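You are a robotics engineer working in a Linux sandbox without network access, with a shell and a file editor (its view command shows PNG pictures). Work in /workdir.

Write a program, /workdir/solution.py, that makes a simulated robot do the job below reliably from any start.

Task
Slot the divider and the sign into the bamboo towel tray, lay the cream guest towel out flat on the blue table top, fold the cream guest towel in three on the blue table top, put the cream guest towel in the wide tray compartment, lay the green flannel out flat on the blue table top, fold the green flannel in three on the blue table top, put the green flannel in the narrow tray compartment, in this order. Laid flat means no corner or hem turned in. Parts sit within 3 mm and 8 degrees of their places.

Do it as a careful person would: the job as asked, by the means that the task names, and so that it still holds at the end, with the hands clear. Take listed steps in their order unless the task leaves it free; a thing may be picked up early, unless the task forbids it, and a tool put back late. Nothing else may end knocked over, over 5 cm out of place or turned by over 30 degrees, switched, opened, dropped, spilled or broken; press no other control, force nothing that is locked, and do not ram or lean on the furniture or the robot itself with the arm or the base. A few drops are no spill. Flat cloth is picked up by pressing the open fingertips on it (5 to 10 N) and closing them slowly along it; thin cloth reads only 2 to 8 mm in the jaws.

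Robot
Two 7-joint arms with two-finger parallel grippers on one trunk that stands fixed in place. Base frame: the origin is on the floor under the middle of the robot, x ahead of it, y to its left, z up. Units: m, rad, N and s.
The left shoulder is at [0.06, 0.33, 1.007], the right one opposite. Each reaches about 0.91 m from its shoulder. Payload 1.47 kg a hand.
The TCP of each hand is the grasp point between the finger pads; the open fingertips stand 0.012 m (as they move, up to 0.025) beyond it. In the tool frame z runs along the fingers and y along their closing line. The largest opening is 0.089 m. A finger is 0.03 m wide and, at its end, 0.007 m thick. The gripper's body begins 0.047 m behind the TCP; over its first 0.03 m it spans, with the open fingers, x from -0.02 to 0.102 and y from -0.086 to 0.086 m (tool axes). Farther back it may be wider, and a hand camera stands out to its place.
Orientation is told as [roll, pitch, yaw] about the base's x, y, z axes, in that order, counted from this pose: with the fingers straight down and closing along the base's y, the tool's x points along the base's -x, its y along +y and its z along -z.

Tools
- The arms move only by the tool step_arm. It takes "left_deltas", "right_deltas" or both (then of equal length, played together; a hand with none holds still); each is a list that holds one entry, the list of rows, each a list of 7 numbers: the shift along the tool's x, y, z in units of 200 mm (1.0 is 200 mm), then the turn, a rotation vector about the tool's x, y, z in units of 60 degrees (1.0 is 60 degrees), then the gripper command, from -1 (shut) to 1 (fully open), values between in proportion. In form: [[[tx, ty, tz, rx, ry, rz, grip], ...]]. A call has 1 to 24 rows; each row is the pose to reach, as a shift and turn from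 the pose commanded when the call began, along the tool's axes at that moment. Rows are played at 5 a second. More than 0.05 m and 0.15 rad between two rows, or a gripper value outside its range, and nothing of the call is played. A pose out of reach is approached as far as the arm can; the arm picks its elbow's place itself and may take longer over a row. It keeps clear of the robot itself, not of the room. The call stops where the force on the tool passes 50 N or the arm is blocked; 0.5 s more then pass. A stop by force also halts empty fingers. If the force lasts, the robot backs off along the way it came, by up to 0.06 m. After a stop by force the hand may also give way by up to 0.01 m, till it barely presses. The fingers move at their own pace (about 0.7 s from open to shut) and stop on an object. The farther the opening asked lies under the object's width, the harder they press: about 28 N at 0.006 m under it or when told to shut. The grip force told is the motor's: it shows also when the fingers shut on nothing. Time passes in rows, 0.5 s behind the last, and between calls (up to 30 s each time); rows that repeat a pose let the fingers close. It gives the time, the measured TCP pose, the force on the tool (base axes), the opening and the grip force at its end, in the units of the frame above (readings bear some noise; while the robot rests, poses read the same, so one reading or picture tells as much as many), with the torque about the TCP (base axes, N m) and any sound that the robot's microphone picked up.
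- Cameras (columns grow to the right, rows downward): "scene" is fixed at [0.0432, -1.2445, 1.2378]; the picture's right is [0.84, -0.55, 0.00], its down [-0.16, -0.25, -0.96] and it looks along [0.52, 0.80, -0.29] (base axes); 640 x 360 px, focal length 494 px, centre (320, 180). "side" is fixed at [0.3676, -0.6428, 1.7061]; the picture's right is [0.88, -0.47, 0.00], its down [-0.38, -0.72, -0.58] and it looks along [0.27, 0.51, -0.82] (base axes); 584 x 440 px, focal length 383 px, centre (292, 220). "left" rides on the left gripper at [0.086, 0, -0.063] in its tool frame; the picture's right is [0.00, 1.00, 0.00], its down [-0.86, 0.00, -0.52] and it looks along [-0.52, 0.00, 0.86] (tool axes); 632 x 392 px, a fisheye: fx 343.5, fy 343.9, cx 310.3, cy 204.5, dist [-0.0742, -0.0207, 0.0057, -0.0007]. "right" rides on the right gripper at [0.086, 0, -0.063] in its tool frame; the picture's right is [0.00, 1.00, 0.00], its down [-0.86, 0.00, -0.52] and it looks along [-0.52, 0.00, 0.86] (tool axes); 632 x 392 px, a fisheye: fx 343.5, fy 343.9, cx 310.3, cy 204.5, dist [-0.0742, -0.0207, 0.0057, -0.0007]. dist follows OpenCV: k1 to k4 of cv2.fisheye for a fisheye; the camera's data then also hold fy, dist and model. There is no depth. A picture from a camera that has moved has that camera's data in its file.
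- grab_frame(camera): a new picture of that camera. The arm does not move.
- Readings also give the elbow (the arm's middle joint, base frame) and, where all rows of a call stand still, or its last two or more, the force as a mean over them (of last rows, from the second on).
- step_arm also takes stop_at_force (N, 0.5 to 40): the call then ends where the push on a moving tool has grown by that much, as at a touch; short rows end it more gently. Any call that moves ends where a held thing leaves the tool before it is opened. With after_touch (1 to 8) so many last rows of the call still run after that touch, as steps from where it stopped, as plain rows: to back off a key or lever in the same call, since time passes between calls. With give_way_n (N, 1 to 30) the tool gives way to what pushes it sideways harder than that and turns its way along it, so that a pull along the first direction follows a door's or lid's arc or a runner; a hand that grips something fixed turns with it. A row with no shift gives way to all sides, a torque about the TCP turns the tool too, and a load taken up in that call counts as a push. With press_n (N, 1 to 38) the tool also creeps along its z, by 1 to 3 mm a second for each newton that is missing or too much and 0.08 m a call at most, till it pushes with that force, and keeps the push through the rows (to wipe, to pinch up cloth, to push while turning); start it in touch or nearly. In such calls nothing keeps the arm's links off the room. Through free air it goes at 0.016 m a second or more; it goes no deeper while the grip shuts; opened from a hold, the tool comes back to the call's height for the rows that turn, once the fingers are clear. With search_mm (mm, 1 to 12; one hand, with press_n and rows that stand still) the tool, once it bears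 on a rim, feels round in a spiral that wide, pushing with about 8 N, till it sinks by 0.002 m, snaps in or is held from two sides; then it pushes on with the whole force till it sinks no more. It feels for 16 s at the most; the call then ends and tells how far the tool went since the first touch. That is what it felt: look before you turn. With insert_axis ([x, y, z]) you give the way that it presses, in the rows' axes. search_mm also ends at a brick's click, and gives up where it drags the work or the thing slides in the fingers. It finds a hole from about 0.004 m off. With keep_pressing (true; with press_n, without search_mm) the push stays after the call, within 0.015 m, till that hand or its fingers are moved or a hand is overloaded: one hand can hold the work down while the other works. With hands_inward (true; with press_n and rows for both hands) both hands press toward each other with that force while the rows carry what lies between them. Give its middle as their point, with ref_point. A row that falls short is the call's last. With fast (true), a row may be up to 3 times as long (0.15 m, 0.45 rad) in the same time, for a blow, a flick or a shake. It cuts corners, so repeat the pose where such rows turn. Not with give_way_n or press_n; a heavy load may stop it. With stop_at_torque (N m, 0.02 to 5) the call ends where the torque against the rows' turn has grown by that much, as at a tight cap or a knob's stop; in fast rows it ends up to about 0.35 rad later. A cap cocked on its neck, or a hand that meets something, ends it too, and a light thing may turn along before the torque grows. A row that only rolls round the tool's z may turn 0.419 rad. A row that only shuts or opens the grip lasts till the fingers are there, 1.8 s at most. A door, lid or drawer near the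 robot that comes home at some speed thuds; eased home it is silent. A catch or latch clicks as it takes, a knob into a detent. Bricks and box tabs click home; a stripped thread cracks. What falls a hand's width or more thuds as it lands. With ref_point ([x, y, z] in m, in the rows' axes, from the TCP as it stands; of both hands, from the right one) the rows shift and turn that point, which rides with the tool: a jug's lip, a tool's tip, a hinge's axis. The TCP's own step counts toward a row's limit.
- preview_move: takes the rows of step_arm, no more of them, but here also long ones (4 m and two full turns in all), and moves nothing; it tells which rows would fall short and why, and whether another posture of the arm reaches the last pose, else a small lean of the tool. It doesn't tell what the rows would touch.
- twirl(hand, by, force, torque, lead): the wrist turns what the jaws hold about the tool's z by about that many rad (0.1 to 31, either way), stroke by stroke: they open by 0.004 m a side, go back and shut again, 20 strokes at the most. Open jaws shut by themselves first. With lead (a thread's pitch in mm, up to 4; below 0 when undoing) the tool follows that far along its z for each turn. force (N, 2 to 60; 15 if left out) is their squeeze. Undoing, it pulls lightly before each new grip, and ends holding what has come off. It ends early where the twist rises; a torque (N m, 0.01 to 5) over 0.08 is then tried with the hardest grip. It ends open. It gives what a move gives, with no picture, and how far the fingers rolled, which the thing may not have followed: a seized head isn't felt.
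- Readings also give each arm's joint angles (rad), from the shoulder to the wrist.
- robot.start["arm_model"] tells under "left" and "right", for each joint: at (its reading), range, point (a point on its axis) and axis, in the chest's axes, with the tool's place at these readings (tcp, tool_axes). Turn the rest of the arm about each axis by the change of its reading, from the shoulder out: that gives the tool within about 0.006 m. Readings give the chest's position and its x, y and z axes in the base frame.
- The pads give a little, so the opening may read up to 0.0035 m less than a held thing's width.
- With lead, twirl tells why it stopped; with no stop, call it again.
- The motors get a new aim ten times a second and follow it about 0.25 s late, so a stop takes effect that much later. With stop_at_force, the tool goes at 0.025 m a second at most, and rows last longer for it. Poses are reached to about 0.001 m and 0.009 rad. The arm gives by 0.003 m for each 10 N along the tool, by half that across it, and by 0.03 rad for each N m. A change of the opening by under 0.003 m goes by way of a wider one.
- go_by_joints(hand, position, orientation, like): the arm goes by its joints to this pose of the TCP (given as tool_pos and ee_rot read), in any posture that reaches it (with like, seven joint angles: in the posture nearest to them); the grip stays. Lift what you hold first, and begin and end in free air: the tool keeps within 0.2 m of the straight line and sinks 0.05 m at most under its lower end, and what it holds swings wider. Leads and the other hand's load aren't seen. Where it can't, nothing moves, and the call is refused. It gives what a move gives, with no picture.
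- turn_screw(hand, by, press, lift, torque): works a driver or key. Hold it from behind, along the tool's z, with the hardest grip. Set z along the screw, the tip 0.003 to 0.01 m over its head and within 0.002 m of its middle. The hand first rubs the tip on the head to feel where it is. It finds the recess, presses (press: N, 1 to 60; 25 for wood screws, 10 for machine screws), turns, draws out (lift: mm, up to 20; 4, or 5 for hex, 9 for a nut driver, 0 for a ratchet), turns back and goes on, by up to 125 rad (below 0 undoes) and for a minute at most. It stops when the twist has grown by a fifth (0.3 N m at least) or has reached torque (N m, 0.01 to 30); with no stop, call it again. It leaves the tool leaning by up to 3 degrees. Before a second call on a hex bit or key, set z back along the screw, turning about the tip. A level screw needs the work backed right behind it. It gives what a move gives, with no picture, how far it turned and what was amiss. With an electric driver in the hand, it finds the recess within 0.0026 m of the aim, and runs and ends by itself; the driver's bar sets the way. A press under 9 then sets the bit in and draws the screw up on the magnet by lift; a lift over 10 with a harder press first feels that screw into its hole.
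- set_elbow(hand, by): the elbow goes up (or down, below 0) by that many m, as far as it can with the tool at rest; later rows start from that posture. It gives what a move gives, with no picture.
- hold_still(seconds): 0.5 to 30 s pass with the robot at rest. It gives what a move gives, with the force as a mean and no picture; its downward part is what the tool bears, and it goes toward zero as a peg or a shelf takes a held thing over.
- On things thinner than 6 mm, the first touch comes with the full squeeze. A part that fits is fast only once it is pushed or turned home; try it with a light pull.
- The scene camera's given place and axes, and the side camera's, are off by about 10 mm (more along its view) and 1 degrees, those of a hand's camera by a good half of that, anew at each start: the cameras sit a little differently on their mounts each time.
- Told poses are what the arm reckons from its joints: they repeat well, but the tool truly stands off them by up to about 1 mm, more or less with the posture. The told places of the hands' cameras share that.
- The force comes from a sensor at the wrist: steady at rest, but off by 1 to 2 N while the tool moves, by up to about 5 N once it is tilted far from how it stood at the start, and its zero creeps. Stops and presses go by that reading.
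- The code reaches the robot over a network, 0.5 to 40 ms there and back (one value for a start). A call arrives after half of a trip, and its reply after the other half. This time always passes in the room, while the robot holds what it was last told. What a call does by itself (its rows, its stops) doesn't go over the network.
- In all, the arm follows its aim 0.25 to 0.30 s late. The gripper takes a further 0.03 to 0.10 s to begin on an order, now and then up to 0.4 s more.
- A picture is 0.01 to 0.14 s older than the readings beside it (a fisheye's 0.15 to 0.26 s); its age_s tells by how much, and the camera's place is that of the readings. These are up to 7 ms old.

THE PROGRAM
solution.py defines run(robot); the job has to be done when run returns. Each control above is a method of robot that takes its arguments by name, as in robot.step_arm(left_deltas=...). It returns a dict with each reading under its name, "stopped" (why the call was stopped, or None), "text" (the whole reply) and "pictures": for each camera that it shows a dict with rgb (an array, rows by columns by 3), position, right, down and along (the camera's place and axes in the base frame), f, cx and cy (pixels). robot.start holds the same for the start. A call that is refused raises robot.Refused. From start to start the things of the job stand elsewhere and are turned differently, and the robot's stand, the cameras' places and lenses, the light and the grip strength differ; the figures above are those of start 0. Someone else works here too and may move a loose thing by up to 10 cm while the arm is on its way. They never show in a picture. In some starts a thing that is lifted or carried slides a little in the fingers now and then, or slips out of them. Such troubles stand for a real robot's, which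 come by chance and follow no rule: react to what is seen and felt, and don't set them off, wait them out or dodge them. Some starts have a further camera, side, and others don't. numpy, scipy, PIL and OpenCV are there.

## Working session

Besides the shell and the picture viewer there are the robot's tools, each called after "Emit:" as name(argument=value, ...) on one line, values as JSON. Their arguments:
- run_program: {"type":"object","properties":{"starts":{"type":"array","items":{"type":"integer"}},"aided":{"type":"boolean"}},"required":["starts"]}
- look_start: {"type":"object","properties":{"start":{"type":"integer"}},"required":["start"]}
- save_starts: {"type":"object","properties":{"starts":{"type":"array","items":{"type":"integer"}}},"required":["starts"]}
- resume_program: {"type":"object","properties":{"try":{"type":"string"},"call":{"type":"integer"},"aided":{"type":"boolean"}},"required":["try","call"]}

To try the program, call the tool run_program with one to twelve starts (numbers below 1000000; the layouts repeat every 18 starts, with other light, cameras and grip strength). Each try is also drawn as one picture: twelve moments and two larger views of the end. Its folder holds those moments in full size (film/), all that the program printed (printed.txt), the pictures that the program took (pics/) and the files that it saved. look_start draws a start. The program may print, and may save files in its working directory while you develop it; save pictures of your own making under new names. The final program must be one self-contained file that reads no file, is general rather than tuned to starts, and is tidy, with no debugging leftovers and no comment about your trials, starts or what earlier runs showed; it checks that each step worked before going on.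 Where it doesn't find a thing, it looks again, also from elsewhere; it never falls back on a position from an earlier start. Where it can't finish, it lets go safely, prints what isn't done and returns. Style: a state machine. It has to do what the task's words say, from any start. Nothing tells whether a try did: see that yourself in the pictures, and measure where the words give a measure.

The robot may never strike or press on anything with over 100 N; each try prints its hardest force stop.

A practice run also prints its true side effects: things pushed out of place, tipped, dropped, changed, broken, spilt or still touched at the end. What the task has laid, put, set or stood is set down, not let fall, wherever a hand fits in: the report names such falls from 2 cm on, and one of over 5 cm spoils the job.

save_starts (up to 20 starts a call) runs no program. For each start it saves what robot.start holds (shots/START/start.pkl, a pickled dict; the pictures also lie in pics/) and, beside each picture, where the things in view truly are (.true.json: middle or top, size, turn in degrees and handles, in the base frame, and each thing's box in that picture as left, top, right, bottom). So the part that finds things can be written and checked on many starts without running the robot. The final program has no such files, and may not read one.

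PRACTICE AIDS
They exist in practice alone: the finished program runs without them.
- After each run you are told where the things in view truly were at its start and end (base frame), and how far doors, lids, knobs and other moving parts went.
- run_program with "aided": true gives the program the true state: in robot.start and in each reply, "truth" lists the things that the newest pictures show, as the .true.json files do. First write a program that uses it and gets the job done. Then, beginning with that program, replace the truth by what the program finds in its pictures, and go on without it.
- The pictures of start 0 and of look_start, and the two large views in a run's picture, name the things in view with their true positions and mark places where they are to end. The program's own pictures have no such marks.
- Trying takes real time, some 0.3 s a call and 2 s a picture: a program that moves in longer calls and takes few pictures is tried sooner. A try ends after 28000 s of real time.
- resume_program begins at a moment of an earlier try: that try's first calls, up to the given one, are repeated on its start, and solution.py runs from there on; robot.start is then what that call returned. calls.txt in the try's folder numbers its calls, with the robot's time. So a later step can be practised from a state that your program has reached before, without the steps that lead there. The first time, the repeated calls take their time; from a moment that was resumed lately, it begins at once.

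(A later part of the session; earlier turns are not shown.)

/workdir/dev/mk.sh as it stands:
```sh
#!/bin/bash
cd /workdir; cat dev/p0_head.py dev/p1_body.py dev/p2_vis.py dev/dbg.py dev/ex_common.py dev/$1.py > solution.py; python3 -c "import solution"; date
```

```bash
cd /workdir && ls && cat t/mock.py && cat mk.sh && wc -l src/*.py
```

```text
cl.sh
dev
mk.sh
pics
runs
sh_log.sh
shots
solution.py
src
src_013
start0
t
x
import sys; sys.path.insert(0,'/workdir'); sys.path.insert(0,'/workdir/t')
import os; os.makedirs('/tmp/mock',exist_ok=True); os.chdir('/tmp/mock')
import solution as S, numpy as np, cv2, json, pickle
from solution import *
S.log=lambda *a: print(*[S._r(x) for x in a])
class Refused(Exception): pass
class Mock:
    Refused=Refused
    def __init__(s, xt, yt):
        s.M={h:REST[h].matrix for h in HANDS}; s.o={h:0.089 for h in HANDS}; s.t=0; s.yaw={h:REST[h].yaw for h in HANDS}
        s.xt,s.yt=xt,yt; s.polys={}
        s.start=s.reply()
    def reply(s, stopped=None):
        r=dict(time=s.t, stopped=stopped)
        for h in HANDS:
            M=s.M[h]; r[h+'_tool_pos']=M[:3,3].tolist(); r[h+'_ee_rot']=Rotation.from_matrix(M[:3,:3]@attitude(0,0,0)).as_euler('xyz').tolist()
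            r[h+'_opening']=max(s.o[h],0.005); r[h+'_wrist_force']=[0,0,0]
            span=norm(s.M['left'][:3,3]-s.M['right'][:3,3]); r[h+'_mean force']=[0,-SIDE[h]*max(0,span-s.taut)*100 if hasattr(s,'taut') else 0,0]
            q7=SIDE[h]*(s.yaw[h]-mid_yaw(h,M[:3,3])); r[h+'_joint angles']=[0,0,0,0,0,0,q7]
        return r
    def step_arm(s, left_deltas=None, right_deltas=None, **o):
        k=3 if o.get('fast') else 1
        for h,d in (('left',left_deltas),('right',right_deltas)):
            if d is None: continue
            rows=np.array(d[0]); assert 1<=len(rows)<=24
            prev=M0=s.M[h]
            for row in rows:
                M=M0@frame(row[:3]*.2,row[3:6]*PI/3); c=inv(prev)@M
                if norm(c[:3,3])>0.05*k or norm(Rotation.from_matrix(c[:3,:3]).as_rotvec())>0.15*k: raise Refused('row too long %s %s'%(norm(c[:3,3]),norm(Rotation.from_matrix(c[:3,:3]).as_rotvec())))
                p=Pose.of(M,s.yaw[h],0); s.yaw[h]=p.yaw
                if overreach(h,p)>0.005: print('   !! overreach',h,p.p.round(3),round(overreach(h,p),3))
                if abs(p.yaw-mid_yaw(h,p.p))>2.95: print('   !! wrist',h,p.p.round(3),round(p.yaw-mid_yaw(h,p.p),2))
                prev=M
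            if 'press_n' in o: M[2,3]=0.769
            s.M[h]=M; s.o[h]=(row[6]+1)/2*.089
        s.t+=0.2*len(rows)+.5
        return s.reply()
    def grab_frame(s,camera):
        if camera not in HANDS: return {}
        M=s.M[camera]; R=M[:3,:3]
        d=dict(position=moved(M,CAMERA_PLACE),right=R@(0,1,0),down=R@unit(vec(-.86,0,-.52)),along=R@unit(vec(-.52,0,.86)),f=343.5,fy=343.9,cx=310.3,cy=204.5,dist=[-0.0742,-0.0207,0.0057,-0.0007],model='fisheye')
        im=np.zeros((392,632,3),np.uint8); im[:]=(105,120,135); d['rgb']=im
        p=Picture(d,Camera())
        for c,poly in s.polys.items():
            poly=np.array(poly); e=np.linspace(poly,np.roll(poly,-1,0),20,axis=1).reshape(-1,2)
            cv2.fillPoly(im,[(16*p.project(at_height(e,.743))).astype(np.int32)],dict(cream=(175,170,160),green=(85,115,90))[c],16,4)
        return dict(pictures={camera:d})
def make(xt,yt):
    r=Mock(xt,yt); j=Job(r); t=Table.__new__(Table); t.middle=vec(xt,yt); t.low=t.middle-(.358,.748); t.high=t.middle+(.358,.748); t.cells=grid(t.low,t.high,t.CELL); t.leaflet=on_table(xt+.137,yt,0)
    j.scene.table=t; j.scene.tray=on_table(xt-.11,yt-.375,0); j.scene.find_tray=lambda p:None; j.scene.tray_in=lambda p:None
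    return r,j
def rect(c,d,w,a=0): return [c+x*d/2*along(a)+y*w/2*left_of(along(a)) for x,y in((-1,-1),(1,-1),(1,1),(-1,1))]
if __name__=='__main__':
  for xt,yt in [(.72,-.2),(.77,-.05),(.67,.15),(.57,-.35),(.62,0)]:
    print('=====',xt,yt)
    r,j=make(xt,yt); m=vec(xt,yt)
    r.polys=dict(cream=rect(m+(.02,.43),.15,.2,.3),green=rect(m+(-.2,.6),.15,.15,.5))
    pics=j.scene.look_all_over()
    for c in (TOWEL,FLANNEL):
        f=Folder(j.scene,c,pics); r.taut=c.length-.04
        def do(name,*a):
            t=r.t
            try: getattr(f,name)(*a)
            except (Setback,Refused) as e: print('   !! FAIL',name,e)
            print('--',name,'%.1f s'%(r.t-t))
        S.log=lambda *a:None
        f.locate()
        if c is FLANNEL: do('move_aside'); f.locate()
        do('drag_out')
        r.polys[c.colour]=rect(f.spot,.2,.3,.4); f.locate(); sc,pair=f.best_pair()
        if pair: do('spread',pair)
        else: print('no pair')
        ce=vec(xt-.358+.055+.14,f.spot[1]); side=-1 if ce[1]>=0 else 1
        r.polys[c.colour]=rect(ce,c.width,c.length); f.locate(); print(ce,f.folds_shown()); do('fold',side,0)
        r.polys[c.colour]=rect(ce-(0,side*c.length/6),c.width,c.length*2/3); f.locate(); print(f.folds_shown()); do('fold',-side,1)
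        r.polys[c.colour]=rect(ce,c.width,c.length/3); f.locate(); print(f.folds_shown()); do('stow')
        del r.polys[c.colour]
#!/bin/bash
# mk.sh [extra.py] : development build
cd /workdir; cat src/a_*.py src/dbg.py src/[b-z]_*.py $1 > solution.py; python3 -c "import solution"; date
  187 src/a_geom.py
   55 src/b_things.py
  294 src/c_vision.py
  108 src/d_shape.py
   41 src/dbg.py
  227 src/e_body.py
  250 src/f_parts.py
  332 src/g_cloth.py
  164 src/h_job.py
 1658 total
```

```bash
cd /workdir && cat src/a_geom.py src/dbg.py src/b_things.py src/e_body.py
```

```text
"""Assembles the towel tray, then flattens, folds and stows the two cloths, by the hands' cameras and by touch."""
import enum
import itertools
import math
from collections import Counter
from dataclasses import dataclass

import cv2
import numpy as np
from numpy.linalg import inv, norm
from scipy import ndimage, optimize
from scipy.spatial.transform import Rotation

PI = math.pi
HANDS = ("left", "right")
SIDE = {"left": 1, "right": -1}
OTHER = {"left": "right", "right": "left"}
MAX_OPENING = 0.089
TABLE_Z = 0.74


class Setback(Exception):
    """A step did not work; the job goes on from a new look."""


# ---------------------------------------------------------------- geometry

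def vec(*values):
    return np.array(values, float)


def unit(v):
    return np.asarray(v, float) / (norm(v, axis=-1, keepdims=True) + 1e-12)


def heading(v):
    return math.atan2(v[1], v[0])


def along(angle):
    return vec(math.cos(angle), math.sin(angle))


def left_of(v):
    return np.stack([-v[..., 1], v[..., 0]], -1)


def wrap(angle, period=2 * PI):
    return (angle + period / 2) % period - period / 2


def nearest(angle, target, period=PI):
    return target + wrap(angle - target, period)


def at_height(xy, z):
    return np.concatenate([xy, np.full(np.shape(xy)[:-1] + (1,), z)], -1)


def frame(shift=(0, 0, 0), spin=(0, 0, 0), about=(0, 0, 0)):
    """A rigid motion: a turn by a rotation vector about a point, then a shift."""
    matrix = np.eye(4)
    matrix[:3, :3] = cv2.Rodrigues(vec(*spin))[0]
    matrix[:3, 3] = vec(*shift) + about - matrix[:3, :3] @ about
    return matrix


def on_table(x, y, yaw):
    return frame((x, y, TABLE_Z), (0, 0, yaw))


def moved(matrix, points):
    return np.asarray(points, float) @ matrix[:3, :3].T + matrix[:3, 3]


def grid(low, high, cell):
    return np.dstack(np.meshgrid(*(np.arange(low[i], high[i], cell) for i in (0, 1)), indexing="ij"))


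def attitude(roll, pitch, yaw):
    return Rotation.from_euler("xyz", [roll, pitch, yaw]).as_matrix() @ np.diag([-1.0, 1.0, -1.0])


class Pose:
    """A hand's place: TCP position, yaw of the wrist, lean of the fingers (toward x and y) and the opening."""

    def __init__(self, p, yaw, lean=(0, 0), opening=MAX_OPENING):
        self.p, self.yaw, self.lean, self.opening = vec(*p), float(yaw), vec(*lean), opening

    @staticmethod
    def of(matrix, near_yaw, opening):
        lean = unit(matrix[:2, 2]) * math.acos(np.clip(-matrix[2, 2], -1, 1))
        upright = frame(spin=(-lean[1], lean[0], 0)) @ matrix
        return Pose(matrix[:3, 3], nearest(heading(-upright[:2, 0]), near_yaw, 2 * PI), lean, opening)

    @property
    def matrix(self):
        matrix = frame(self.p, (self.lean[1], -self.lean[0], 0))
        matrix[:3, :3] = matrix[:3, :3] @ attitude(0, 0, self.yaw)
        return matrix

    @property
    def pointing(self):
        return self.matrix[:3, 2]

    def but(self, yaw=None, lean=None, opening=None, z=None, shift=(0, 0, 0)):
        pose = Pose(self.p + shift, self.yaw if yaw is None else yaw,
                    self.lean if lean is None else lean, self.opening if opening is None else opening)
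        if z is not None:
            pose.p[2] = z
        return pose

    def back(self, distance):
        return self.but(shift=-distance * self.pointing)

    def toward(self, other, s):
        return Pose(self.p + s * (other.p - self.p), self.yaw + s * (other.yaw - self.yaw),
                    self.lean + s * (other.lean - self.lean), other.opening)


SHOULDER = {"left": vec(0.06, 0.33, 1.007), "right": vec(0.06, -0.33, 1.007)}
WRIST_BACK, WRIST_ASIDE, ARM_LENGTH = 0.247, 0.076, 0.634
CAMERA_PLACE = vec(0.086, 0, -0.063)
CLEAR_SIGHT = 0.36


def overreach(hand, pose):
    """By how much the pose lies beyond the arm's reach (below 0: within it)."""
    pointing = pose.pointing
    wrist = pose.p - WRIST_BACK * pointing - SHOULDER[hand]
    axial = wrist @ pointing
    return math.hypot(axial, norm(wrist - axial * pointing) - WRIST_ASIDE) - ARM_LENGTH


def leaning(hand, pose):
    """The pose, with the fingers leant away from the shoulder as far as it takes to reach it."""
    away = unit((pose.p - SHOULDER[hand])[:2])
    for angle in np.arange(0, 1.2, 0.02):
        leant = pose.but(lean=pose.lean + angle * away)
        if overreach(hand, leant) <= 0:
            break
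    return leant


def extra_lean(hand, pose):
    return norm(leaning(hand, pose).lean - pose.lean)


def mid_yaw(hand, p):
    """The yaw in the middle of the wrist's range at this place: the camera is on the far side."""
    return heading(p[:2] - SHOULDER[hand][:2]) + SIDE[hand] * (PI - 0.5)


def wrist_free(hand, pose):
    """The pose, turned back if need be from the end of the wrist's range."""
    middle = mid_yaw(hand, pose.p)
    return pose.but(yaw=np.clip(pose.yaw, middle - 2.7, middle + 2.7))


def clearance(poses):
    """The gap between the two hands and forearms, each taken as a chain of balls."""
    chains = []
    for hand, pose in poses.items():
        balls = moved(leaning(hand, pose).matrix, [CAMERA_PLACE, (0, 0.03, -0.07), (0, -0.03, -0.07), (0, 0, -0.16), (0, 0, -WRIST_BACK)])
        to_elbow = along(heading(SHOULDER[hand] - balls[-1]) - 0.35 * SIDE[hand])
        chains.append(np.r_[balls, [balls[-1] + (*(back * to_elbow), up) for back, up in ((0.076, 0), (0.15, 0.03), (0.23, 0.06))]])
    radii = vec(0.03, 0.04, 0.04, 0.045, 0.055, 0.055, 0.05, 0.05)
    return (norm(chains[0][:, None] - chains[1], axis=-1) - radii - radii[:, None]).min()


def hand_pose(hand, matrix, opening):
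    return Pose.of(matrix, mid_yaw(hand, matrix[:3, 3]), opening)


def viewpoint(hand, eye, target):
    """The pose that shows the target clear of the fingers, from as near to the given eye as the arm reaches."""
    eye = vec(max(eye[0], 0.36), *eye[1:])
    while True:
        sight = unit(target - eye)
        lean = unit(sight[:2]) * min(0.75, math.acos(-sight[2])) + (CLEAR_SIGHT, 0)
        pose = Pose((0, 0, 0), SIDE[hand] * PI, lean)
        pose = pose.but(shift=eye - moved(pose.matrix, CAMERA_PLACE))
        if overreach(hand, pose) <= -0.01:
            return pose
        eye[:2] += 0.02 * unit((SHOULDER[hand] + (0.3, 0, 0) - eye)[:2])


import time as _time, json as _json, pickle as _pickle  #DBG
_T0 = _time.time()  #DBG
def _r(x):  #DBG
    if isinstance(x, (np.ndarray, float, np.floating)): return np.round(np.asarray(x, float), 4).tolist()  #DBG
    return [_r(v) for v in x] if isinstance(x, (list, tuple)) else x  #DBG
def log(*a):  #DBG
    with open("log.txt", "a") as f: print("[%5.0f]" % (_time.time() - _T0), *[_r(x) for x in a], file=f)  #DBG
def st(b, tag, hands=HANDS):  #DBG
    log(tag, "t=%.1f" % b.last["time"], (b.last["stopped"] or "")[:70], *[(h[0], b.last[h + "_tool_pos"], b.last[h + "_wrist_force"], b.opening(h)) for h in hands], {k: v for k, v in b.last.items() if not k.startswith(("left_", "right_", "chest", "stopped")) and "joints allow" not in k and k not in ("stopped", "text", "time", "truth", "pictures")} or "")  #DBG
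TRUTH = {}; SHOTS = []  #DBG
def truth(name): return next((t for n, t in TRUTH.items() if name in n), None)  #DBG
LIMIT = 1e9; ONCE = False; OBS = []  #DBG
def keep(job):  #DBG
    s = job.scene  #DBG
    if s.table is not None and s.tray is not None: _json.dump(dict(mounts={h: c.mount.tolist() for h, c in job.body.cameras.items()}, blue={h: c.blue.tolist() for h, c in job.body.cameras.items()}, low=s.table.low.tolist(), high=s.table.high.tolist(), leaflet=s.table.leaflet.tolist(), tray=s.tray.tolist(), shots=SHOTS, obs=OBS), open("keep.json", "w"))  #DBG
def plan_view(pictures, low, high, cell=0.00125):  #DBG
    cells = grid(low, high, cell); tot = 0; wt = 1e-6  #DBG
    for p in pictures:  #DBG
        uv = p.project(at_height(cells, 0.745)); w = (sample(p.clear, uv) + 1e-4) * np.exp(-np.minimum(norm(cells - p.place[:2, 3], axis=-1), 0.5) / 0.02) * 1e14  #DBG
        tot = tot + w[..., None] * sample(p.rgb, uv) * (vec(105, 120, 135) / np.median(p.rgb[p.mask("table")], 0)); wt = wt + w  #DBG
    return np.ascontiguousarray(np.clip(tot / wt[..., None], 0, 255).astype(np.uint8)[::-1, ::-1, ::-1])  #DBG
def show(f, grips=None):  #DBG
    s = f.shape; low, high = s.centre - (0.24, 0.3), s.centre + (0.24, 0.3); px = lambda p: tuple(int(v) for v in ((high - p[:2]) / 0.00125)[::-1])  #DBG
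    if grips is None:  #DBG
        t = truth(f.cloth.name); im = f._im = plan_view(s.pictures, low, high)  #DBG
        OBS.append(dict(name=f.cloth.colour, shot=len(SHOTS), truth=t, time=f.body.last["time"]))  #DBG
        for tip in s.tips:  #DBG
            q = tip.point - 0.02 * unit(tip.sides.sum(0)); cv2.putText(im, "%d" % (100 * tip.merit), (px(q)[0] - 8, px(q)[1] + 5), 0, 0.45, (0, 255, 255), 1, 16)  #DBG
        for k, c in zip(t["own_corners"] if t else [], [(0, 0, 255), (0, 160, 0), (255, 0, 0), (255, 0, 255)]): cv2.circle(im, px(vec(*k)), 4, c, 2)  #DBG
        cv2.putText(im, "%.2f / %s" % (s.cover, t and t["lies_open"]), (330, 16), 0, 0.55, (255, 255, 255), 1, 16)  #DBG
        log("OBS", len(OBS), s.cover, s.centre, t and (t["lies_open"], t["top_z"], t["own_corners"]))  #DBG
    else:  #DBG
        im = f._im  #DBG
        for h, g in grips.items():  #DBG
            for y in (-.5, .5): cv2.line(im, *[px(moved(g.matrix, (x, y * g.opening, 0.025))) for x in (-.01, .01)], (0, 0, 0) if h == "left" else (0, 90, 200), 2)  #DBG
    cv2.imwrite("o%02d.jpg" % len(OBS), im)  #DBG
def peek(f, hand, tag):  #DBG
    if TRUTH:  #DBG
        t = truth(f.cloth.name); log("peek", tag, f.body.aim[hand].p, t["own_corners"], t["centre"])  #DBG
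UNTIL = None  #DBG
def snap(b): b.robot.grab_frame(camera="scene")  #DBG
# ---------------------------------------------------------------- the things

@dataclass(eq=False)
class Part:
    """A part of the tray. Its frame stands in the middle of its foot."""
    name: str
    boxes: np.ndarray
    turns: list     # motions that leave it as it is
    rests: tuple    # the turns with which it can rest on a table
    seat: tuple     # its place in the tray's frame
    hover: tuple    # where it is held, from the mouth of its seat, for the camera to see both well
    grips: tuple    # for the left hand: the usual one, and those for when it has fallen
    offer: Pose     # the grip by which one hand takes it from the other

    @property
    def corners(self):
        return np.array([c for box in self.boxes for c in itertools.product(*box.T)])

    @property
    def middle(self):
        return self.corners.mean(0)

    @property
    def length(self):
        return np.ptp(self.corners, axis=0).max()


@dataclass(eq=False)
class Cloth:
    name: str
    colour: str
    length: float
    width: float
    bay: tuple      # the sides of its compartment, along the tray's y


TRAY = np.array([[(-0.168, -0.162, 0), (0.168, 0.162, 0.04)], [(0.16, 0.0355, 0), (0.196, 0.0745, 0.04)]])
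TRAY_FLOOR, TRAY_RIM, TRAY_HALF_INSIDE = 0.006, 0.04, 0.16
LEAFLET = np.array([(x, y, z) for x, z in ((-0.012, 0), (0.09, 0.275), (0.21, 0)) for y in np.linspace(-0.225, 0.225, 7)])

DIVIDER = Part("divider", np.array([[(-0.1595, -0.007, 0), (0.1595, 0.007, 0.044)]]),
               [frame(spin=spin, about=(0, 0, 0.022)) for spin in PI * np.eye(4, 3, -1)],
               rests=((0, 0, 0), (PI / 2, 0, 0)), seat=(0, -0.026, TRAY_FLOOR), hover=(0, 0, 0.09),
               grips=(Pose((0, 0, 0.04), PI, opening=0.05), Pose((0.035, 0.0205, 0.022), PI, (0, -PI / 2), 0.07)),
               offer=Pose((-0.12, 0, 0.035), PI, opening=0.045))
SIGN = Part("sign", np.array([[(-0.008, -0.012, 0), (0.008, 0.012, 0.04)], [(-0.003, -0.04, 0.04), (0.003, 0.04, 0.08)]]),
            [frame(), frame(spin=(0, 0, PI))],
            rests=((0, 0, 0), (0, 1.695, 0), (0.96, 0, 0)), seat=(0.1805, 0.055, TRAY_FLOOR), hover=(-0.025, 0, 0.016),
            grips=(Pose((0, 0, 0.066), PI, (0.45, 0)), Pose((0.0195, 0, 0.016), PI, (-PI / 2, 0), 0.05),
                   *(Pose((0, 0.024, 0.068), yaw, (0, -0.6), 0.04) for yaw in (PI / 2, -PI / 2))),
            offer=Pose((0, 0, 0.066), PI, (0.45, 0)))
TOWEL = Cloth("cream guest towel", "cream", 0.418, 0.279, (-0.019, 0.154))
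FLANNEL = Cloth("green flannel", "green", 0.267, 0.267, (-0.154, -0.033))


# ---------------------------------------------------------------- moving

REST = {hand: Pose((0.45, 0.33 * side, 1.02), 3.0 * side) for hand, side in SIDE.items()}


class Body:
    """The two arms and their cameras."""
    ELBOW_OUT = [-1.67, 0.88, 2.09, 2.13, -0.73, 1.56, 0.5]

    def __init__(self, robot):
        self.robot, self.last = robot, robot.start
        self.cameras = {hand: Camera() for hand in HANDS}
        self.aim = {hand: self.measured(hand, min(MAX_OPENING, self.opening(hand))) for hand in HANDS}

    def measured(self, hand, opening):
        matrix = frame(self.last[hand + "_tool_pos"])
        matrix[:3, :3] = attitude(*self.last[hand + "_ee_rot"])
        return Pose.of(matrix, mid_yaw(hand, matrix[:3, 3]) + SIDE[hand] * self.last[hand + "_joint angles"][6], opening)

    def opening(self, hand):
        return self.last[hand + "_opening"]

    def holds(self, hand):
        return self.aim[hand].opening == 0 and self.opening(hand) > 0.001

    def play(self, paths, **options):
        """Plays rows of poses. Tells whether a touch that was asked for ended them."""
        for first in range(0, len(next(iter(paths.values()))), 24):
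            pieces = {hand: path[first:first + 24] for hand, path in paths.items()}
            rows = {hand + "_deltas": [[self.row(hand, pose) for pose in piece]] for hand, piece in pieces.items()}
            self.last = self.robot.step_arm(**rows, **options)
            stopped = self.last["stopped"]
            led = stopped or "press_n" in options or any("out of reach" in key for key in self.last)
            if (stopped and "changed by as" not in stopped) or any("out of reach" in key for key in self.last): st(self, "!", paths); log("  q", [self.last[h + "_joint angles"] for h in paths], [(p[-1].p, p[-1].yaw, p[-1].lean) for p in pieces.values()])  #DBG
            for hand, piece in pieces.items():
                now = self.measured(hand, piece[-1].opening)
                self.aim[hand] = now if led else piece[-1]
            if stopped:
                if "stop_at_force" in options and "left the tool" not in stopped:
                    return True
                raise Setback(stopped)
            if "press_n" not in options and any(norm(self.aim[h].p - piece[-1].p) > 0.012 for h, piece in pieces.items()):
                raise Setback("a pose was out of reach")
        return False

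    def row(self, hand, pose):
        change = inv(self.aim[hand].matrix) @ pose.matrix
        spin = Rotation.from_matrix(change[:3, :3]).as_rotvec()
        return np.r_[change[:3, 3] / 0.2, spin / (PI / 3), np.clip(2 * pose.opening / MAX_OPENING - 1, -1, 1)].tolist()

    def move(self, *goals, step=0.045, spin=0.14, hold=0, **options):
        """Takes the hands together through goals, each a pose by hand, leaning them where their reach needs it."""
        now, paths = dict(self.aim), {hand: [] for hand in goals[0]}
        for goal in goals:
            goal = {hand: leaning(hand, pose) for hand, pose in goal.items()}
            count = max(max(norm(pose.p - now[hand].p) / step,
                            (abs(pose.yaw - now[hand].yaw) + norm(pose.lean - now[hand].lean)) / spin)
                        for hand, pose in goal.items())
            for hand, pose in goal.items():
                paths[hand] += [now[hand].toward(pose, s) for s in np.linspace(0, 1, int(count) + 2)[1:]]
            now.update(goal)
        if step > 0.05:
            options["fast"] = True
        return self.play({hand: path + path[-1:] * hold for hand, path in paths.items()}, **options)

    def hurry(self, *goals, hold=0):
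        self.move(*goals, step=0.08, spin=0.33, hold=hold)

    def go(self, hand, *poses, **options):
        return self.move(*({hand: pose} for pose in poses), **options)

    def grip(self, hands, opening):
        self.move({hand: self.aim[hand].but(opening=opening) for hand in hands})

    def swing(self, hand, pose):
        """Goes to a pose by the joints, into a posture that leaves room for the other arm."""
        angles = Rotation.from_matrix(pose.matrix[:3, :3] @ attitude(0, 0, 0)).as_euler("xyz")
        self.last = self.robot.go_by_joints(hand=hand, position=pose.p.tolist(), orientation=angles.tolist(), like=self.ELBOW_OUT)
        self.aim[hand] = self.measured(hand, self.aim[hand].opening)

    def take_posture(self, hands=HANDS):
        for hand in sorted(hands, key=lambda h: -SIDE[h] * self.aim[h].p[1]):
            self.swing(hand, REST[hand])

    def unwind(self):
        """Takes that posture again if an arm has wound itself far out of it."""
        joints = {hand: self.last[hand + "_joint angles"] for hand in HANDS}
        log("posture", *joints.values())  #DBG
        wound = [hand for hand, q in joints.items() if q[1] * math.sin(q[2]) < 0.3 or q[1] < 0 or np.abs(q[:5:2]).max() > 2.75]
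        if wound:
            log("unwind", [self.last[h + "_joint angles"] for h in wound])  #DBG
            self.hurry(REST)
            self.take_posture(wound)

    def let_go(self):
        """Sets down whatever the hands hold, opens them and lifts them clear."""
        self.aim = {hand: self.measured(hand, self.aim[hand].opening) for hand in HANDS}
        holding = [hand for hand in HANDS if self.holds(hand)]
        try:
            if holding:
                self.move({h: self.aim[h].but(z=min(self.aim[h].p[2], TABLE_Z + 0.12)) for h in holding})
                self.move({h: self.aim[h].but(z=TABLE_Z + 0.035) for h in holding}, step=0.004, stop_at_force=4)
        except Setback as trouble:
            print("While setting down:", trouble)
        self.move({h: self.aim[h].but(opening=min(MAX_OPENING, self.opening(h) + 0.025)) for h in HANDS})
        self.move({h: self.aim[h].but(z=max(self.aim[h].p[2], TABLE_Z + 0.16)) for h in HANDS})

    def look(self, hand):
        reply = self.robot.grab_frame(camera=hand)
        TRUTH.update({t["name"]: t for t in reply.get("truth", [])}); SHOTS.append((hand, self.opening(hand)))  #DBG
        picture = Picture(reply["pictures"][hand], self.cameras[hand])
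        picture.hide_fingers(self.measured(hand, 0).matrix, self.opening(hand))
        return picture


def aside(hand, busy_y):
    """Where a hand waits while the other works as far over as busy_y."""
    return Pose((0.4, SIDE[hand] * np.clip(SIDE[hand] * busy_y + 0.38, 0.35, 0.75), 1.04), SIDE[hand] * PI)


class Scene:
    """What the robot knows of the table, and its ways of looking at it."""
    HAND_CORNERS = np.array([(0, 0, 0.025), (0.105, 0.03, -0.047), (0.105, -0.03, -0.047), (0, 0.075, -0.047), (0, -0.075, -0.047)])

    def __init__(self, body):
        self.body = body
        self.table = self.tray = None
        self.fitted = []
        self.waiting = None     # the shape of a cloth that waits at the table's left end

    def look(self, hand):
        picture = self.body.look(hand)
        if self.table:
            picture.keep_to(self.table)
        return picture

    def look_from(self, poses):
        self.body.hurry(poses, hold=1)
        return [self.look(hand) for hand in poses]

    def look_around(self, spot, deep=0.11, wide=0.18, height=0.4):
        """Four pictures of a spot, two by each hand."""
        pictures = []
        for x in (-deep, deep):
            offsets = {hand: vec(x, SIDE[hand] * wide) for hand in HANDS}
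            pictures += self.look_from({
                hand: viewpoint(hand, at_height(spot + offset, TABLE_Z + height), at_height(spot + offset / 2, TABLE_Z))
                for hand, offset in offsets.items()})
        self.body.unwind()
        return pictures

    def look_all_over(self, variant=0):
        return self.look_around(self.table.middle - (0.1, 0), 0.18, 0.3 + 0.12 * variant, 0.52 - 0.07 * variant)

    def survey(self):
        def both(x, y, z, yaw, lean, middle=0.0):
            return self.look_from({hand: Pose((x, middle + side * y, z), side * yaw, (lean[0], side * lean[1]))
                                   for hand, side in SIDE.items()})

        self.table = None
        pictures = both(0.42, 0.33, 1.2, PI, (0.65, 0))
        rough = Table(pictures)
        x, middle = 0.31 + rough.low[0] / 2, 0.6 * rough.middle[1]
        pictures += both(x, 0.22, 1.05, 1.45 * PI, (0.45, 0.15), middle)
        pictures += both(x + 0.12, 0.22, 1.02, PI, (0.9, -0.1), middle)
        pictures += both(x, 0.2, 1.05, 0.55 * PI, (0.4, -0.6), middle)
        pictures += both(x + 0.05, 0.25, 1.05, 0.5, (0, -0.2), middle)
        pictures += both(x, 0.3, 1.08, PI, (0.5, 0), middle)
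        self.body.unwind()
        calibrate(pictures)
        table = Table(pictures)
        table.find_leaflet(pictures)
        for picture in pictures:
            picture.keep_to(table)
        self.table = table
        self.find_tray(pictures)
        return pictures

    def find_tray(self, pictures):
        for variant in range(3):
            tray = self.table.find_tray(pictures if variant == 0 else self.look_all_over(variant - 1))
            if tray is not None:
                self.tray = on_table(*tray[:2, 3], heading(tray[:2, 0]))
                return
        raise Setback("the tray is not in sight")

    def tray_in(self, picture):
        """The tray's place as one picture shows it, or None."""
        fits = (fit_tray([picture], self.tray, doubt) for doubt in (0.012, 0.04, 0.13))
        return next((fit for fit in fits if fit is not None), None)

    def hand_at_tray(self):
        return min(HANDS, key=lambda hand: norm(self.tray[:3, 3] - SHOULDER[hand]))

    def others(self, part):
        return {other: self.tray @ frame(other.seat) for other in self.fitted if other is not part}

    def leaflet_front(self, y):
        """The x that things between these two y must stay before."""
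        place = self.table.leaflet
        ends = moved(place, [(0, -0.22, 0), (0, 0.22, 0)])
        return np.interp(y, ends[:, 1], ends[:, 0]).min()

    def near_leaflet(self, pose):
        x, y, z = moved(inv(self.table.leaflet) @ pose.matrix, self.HAND_CORNERS).T
        return ((x > 0.3 * z - 0.012) & (abs(y) < 0.23)).any()

    def room(self):
        """The free stretch of the table along y, from the tray to its left."""
        tray_side = moved(self.tray, [(x, TRAY[0, 1, 1], 0) for x in TRAY[0, :, 0]])[:, 1].max()
        return tray_side + 0.035, (self.waiting.outline[:, 1].min() if self.waiting else self.table.high[1]) - 0.04

    def centred(self, width):
        """The y, as near to the robot's middle as there is room, for something so wide."""
        low, high = self.room()
        return max(low + width / 2, min(0, high - width / 2))

    def to_wood(self, xy):
        """How far a point is from the tray's walls and the divider."""
        x, y = moved(inv(self.tray), at_height(xy, TABLE_Z)).T[:2]
        to_wall = abs(np.maximum(abs(x), abs(y)) - TRAY_HALF_INSIDE)
        return np.where(self.over_tray(xy, 0), np.minimum(to_wall, abs(y - DIVIDER.seat[1])), to_wall)

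    def over_tray(self, xy, margin):
        return (abs(moved(inv(self.tray), at_height(xy, TABLE_Z))[..., :2]) < TRAY[:, 1, :2].max(0) + margin).all(-1)
```

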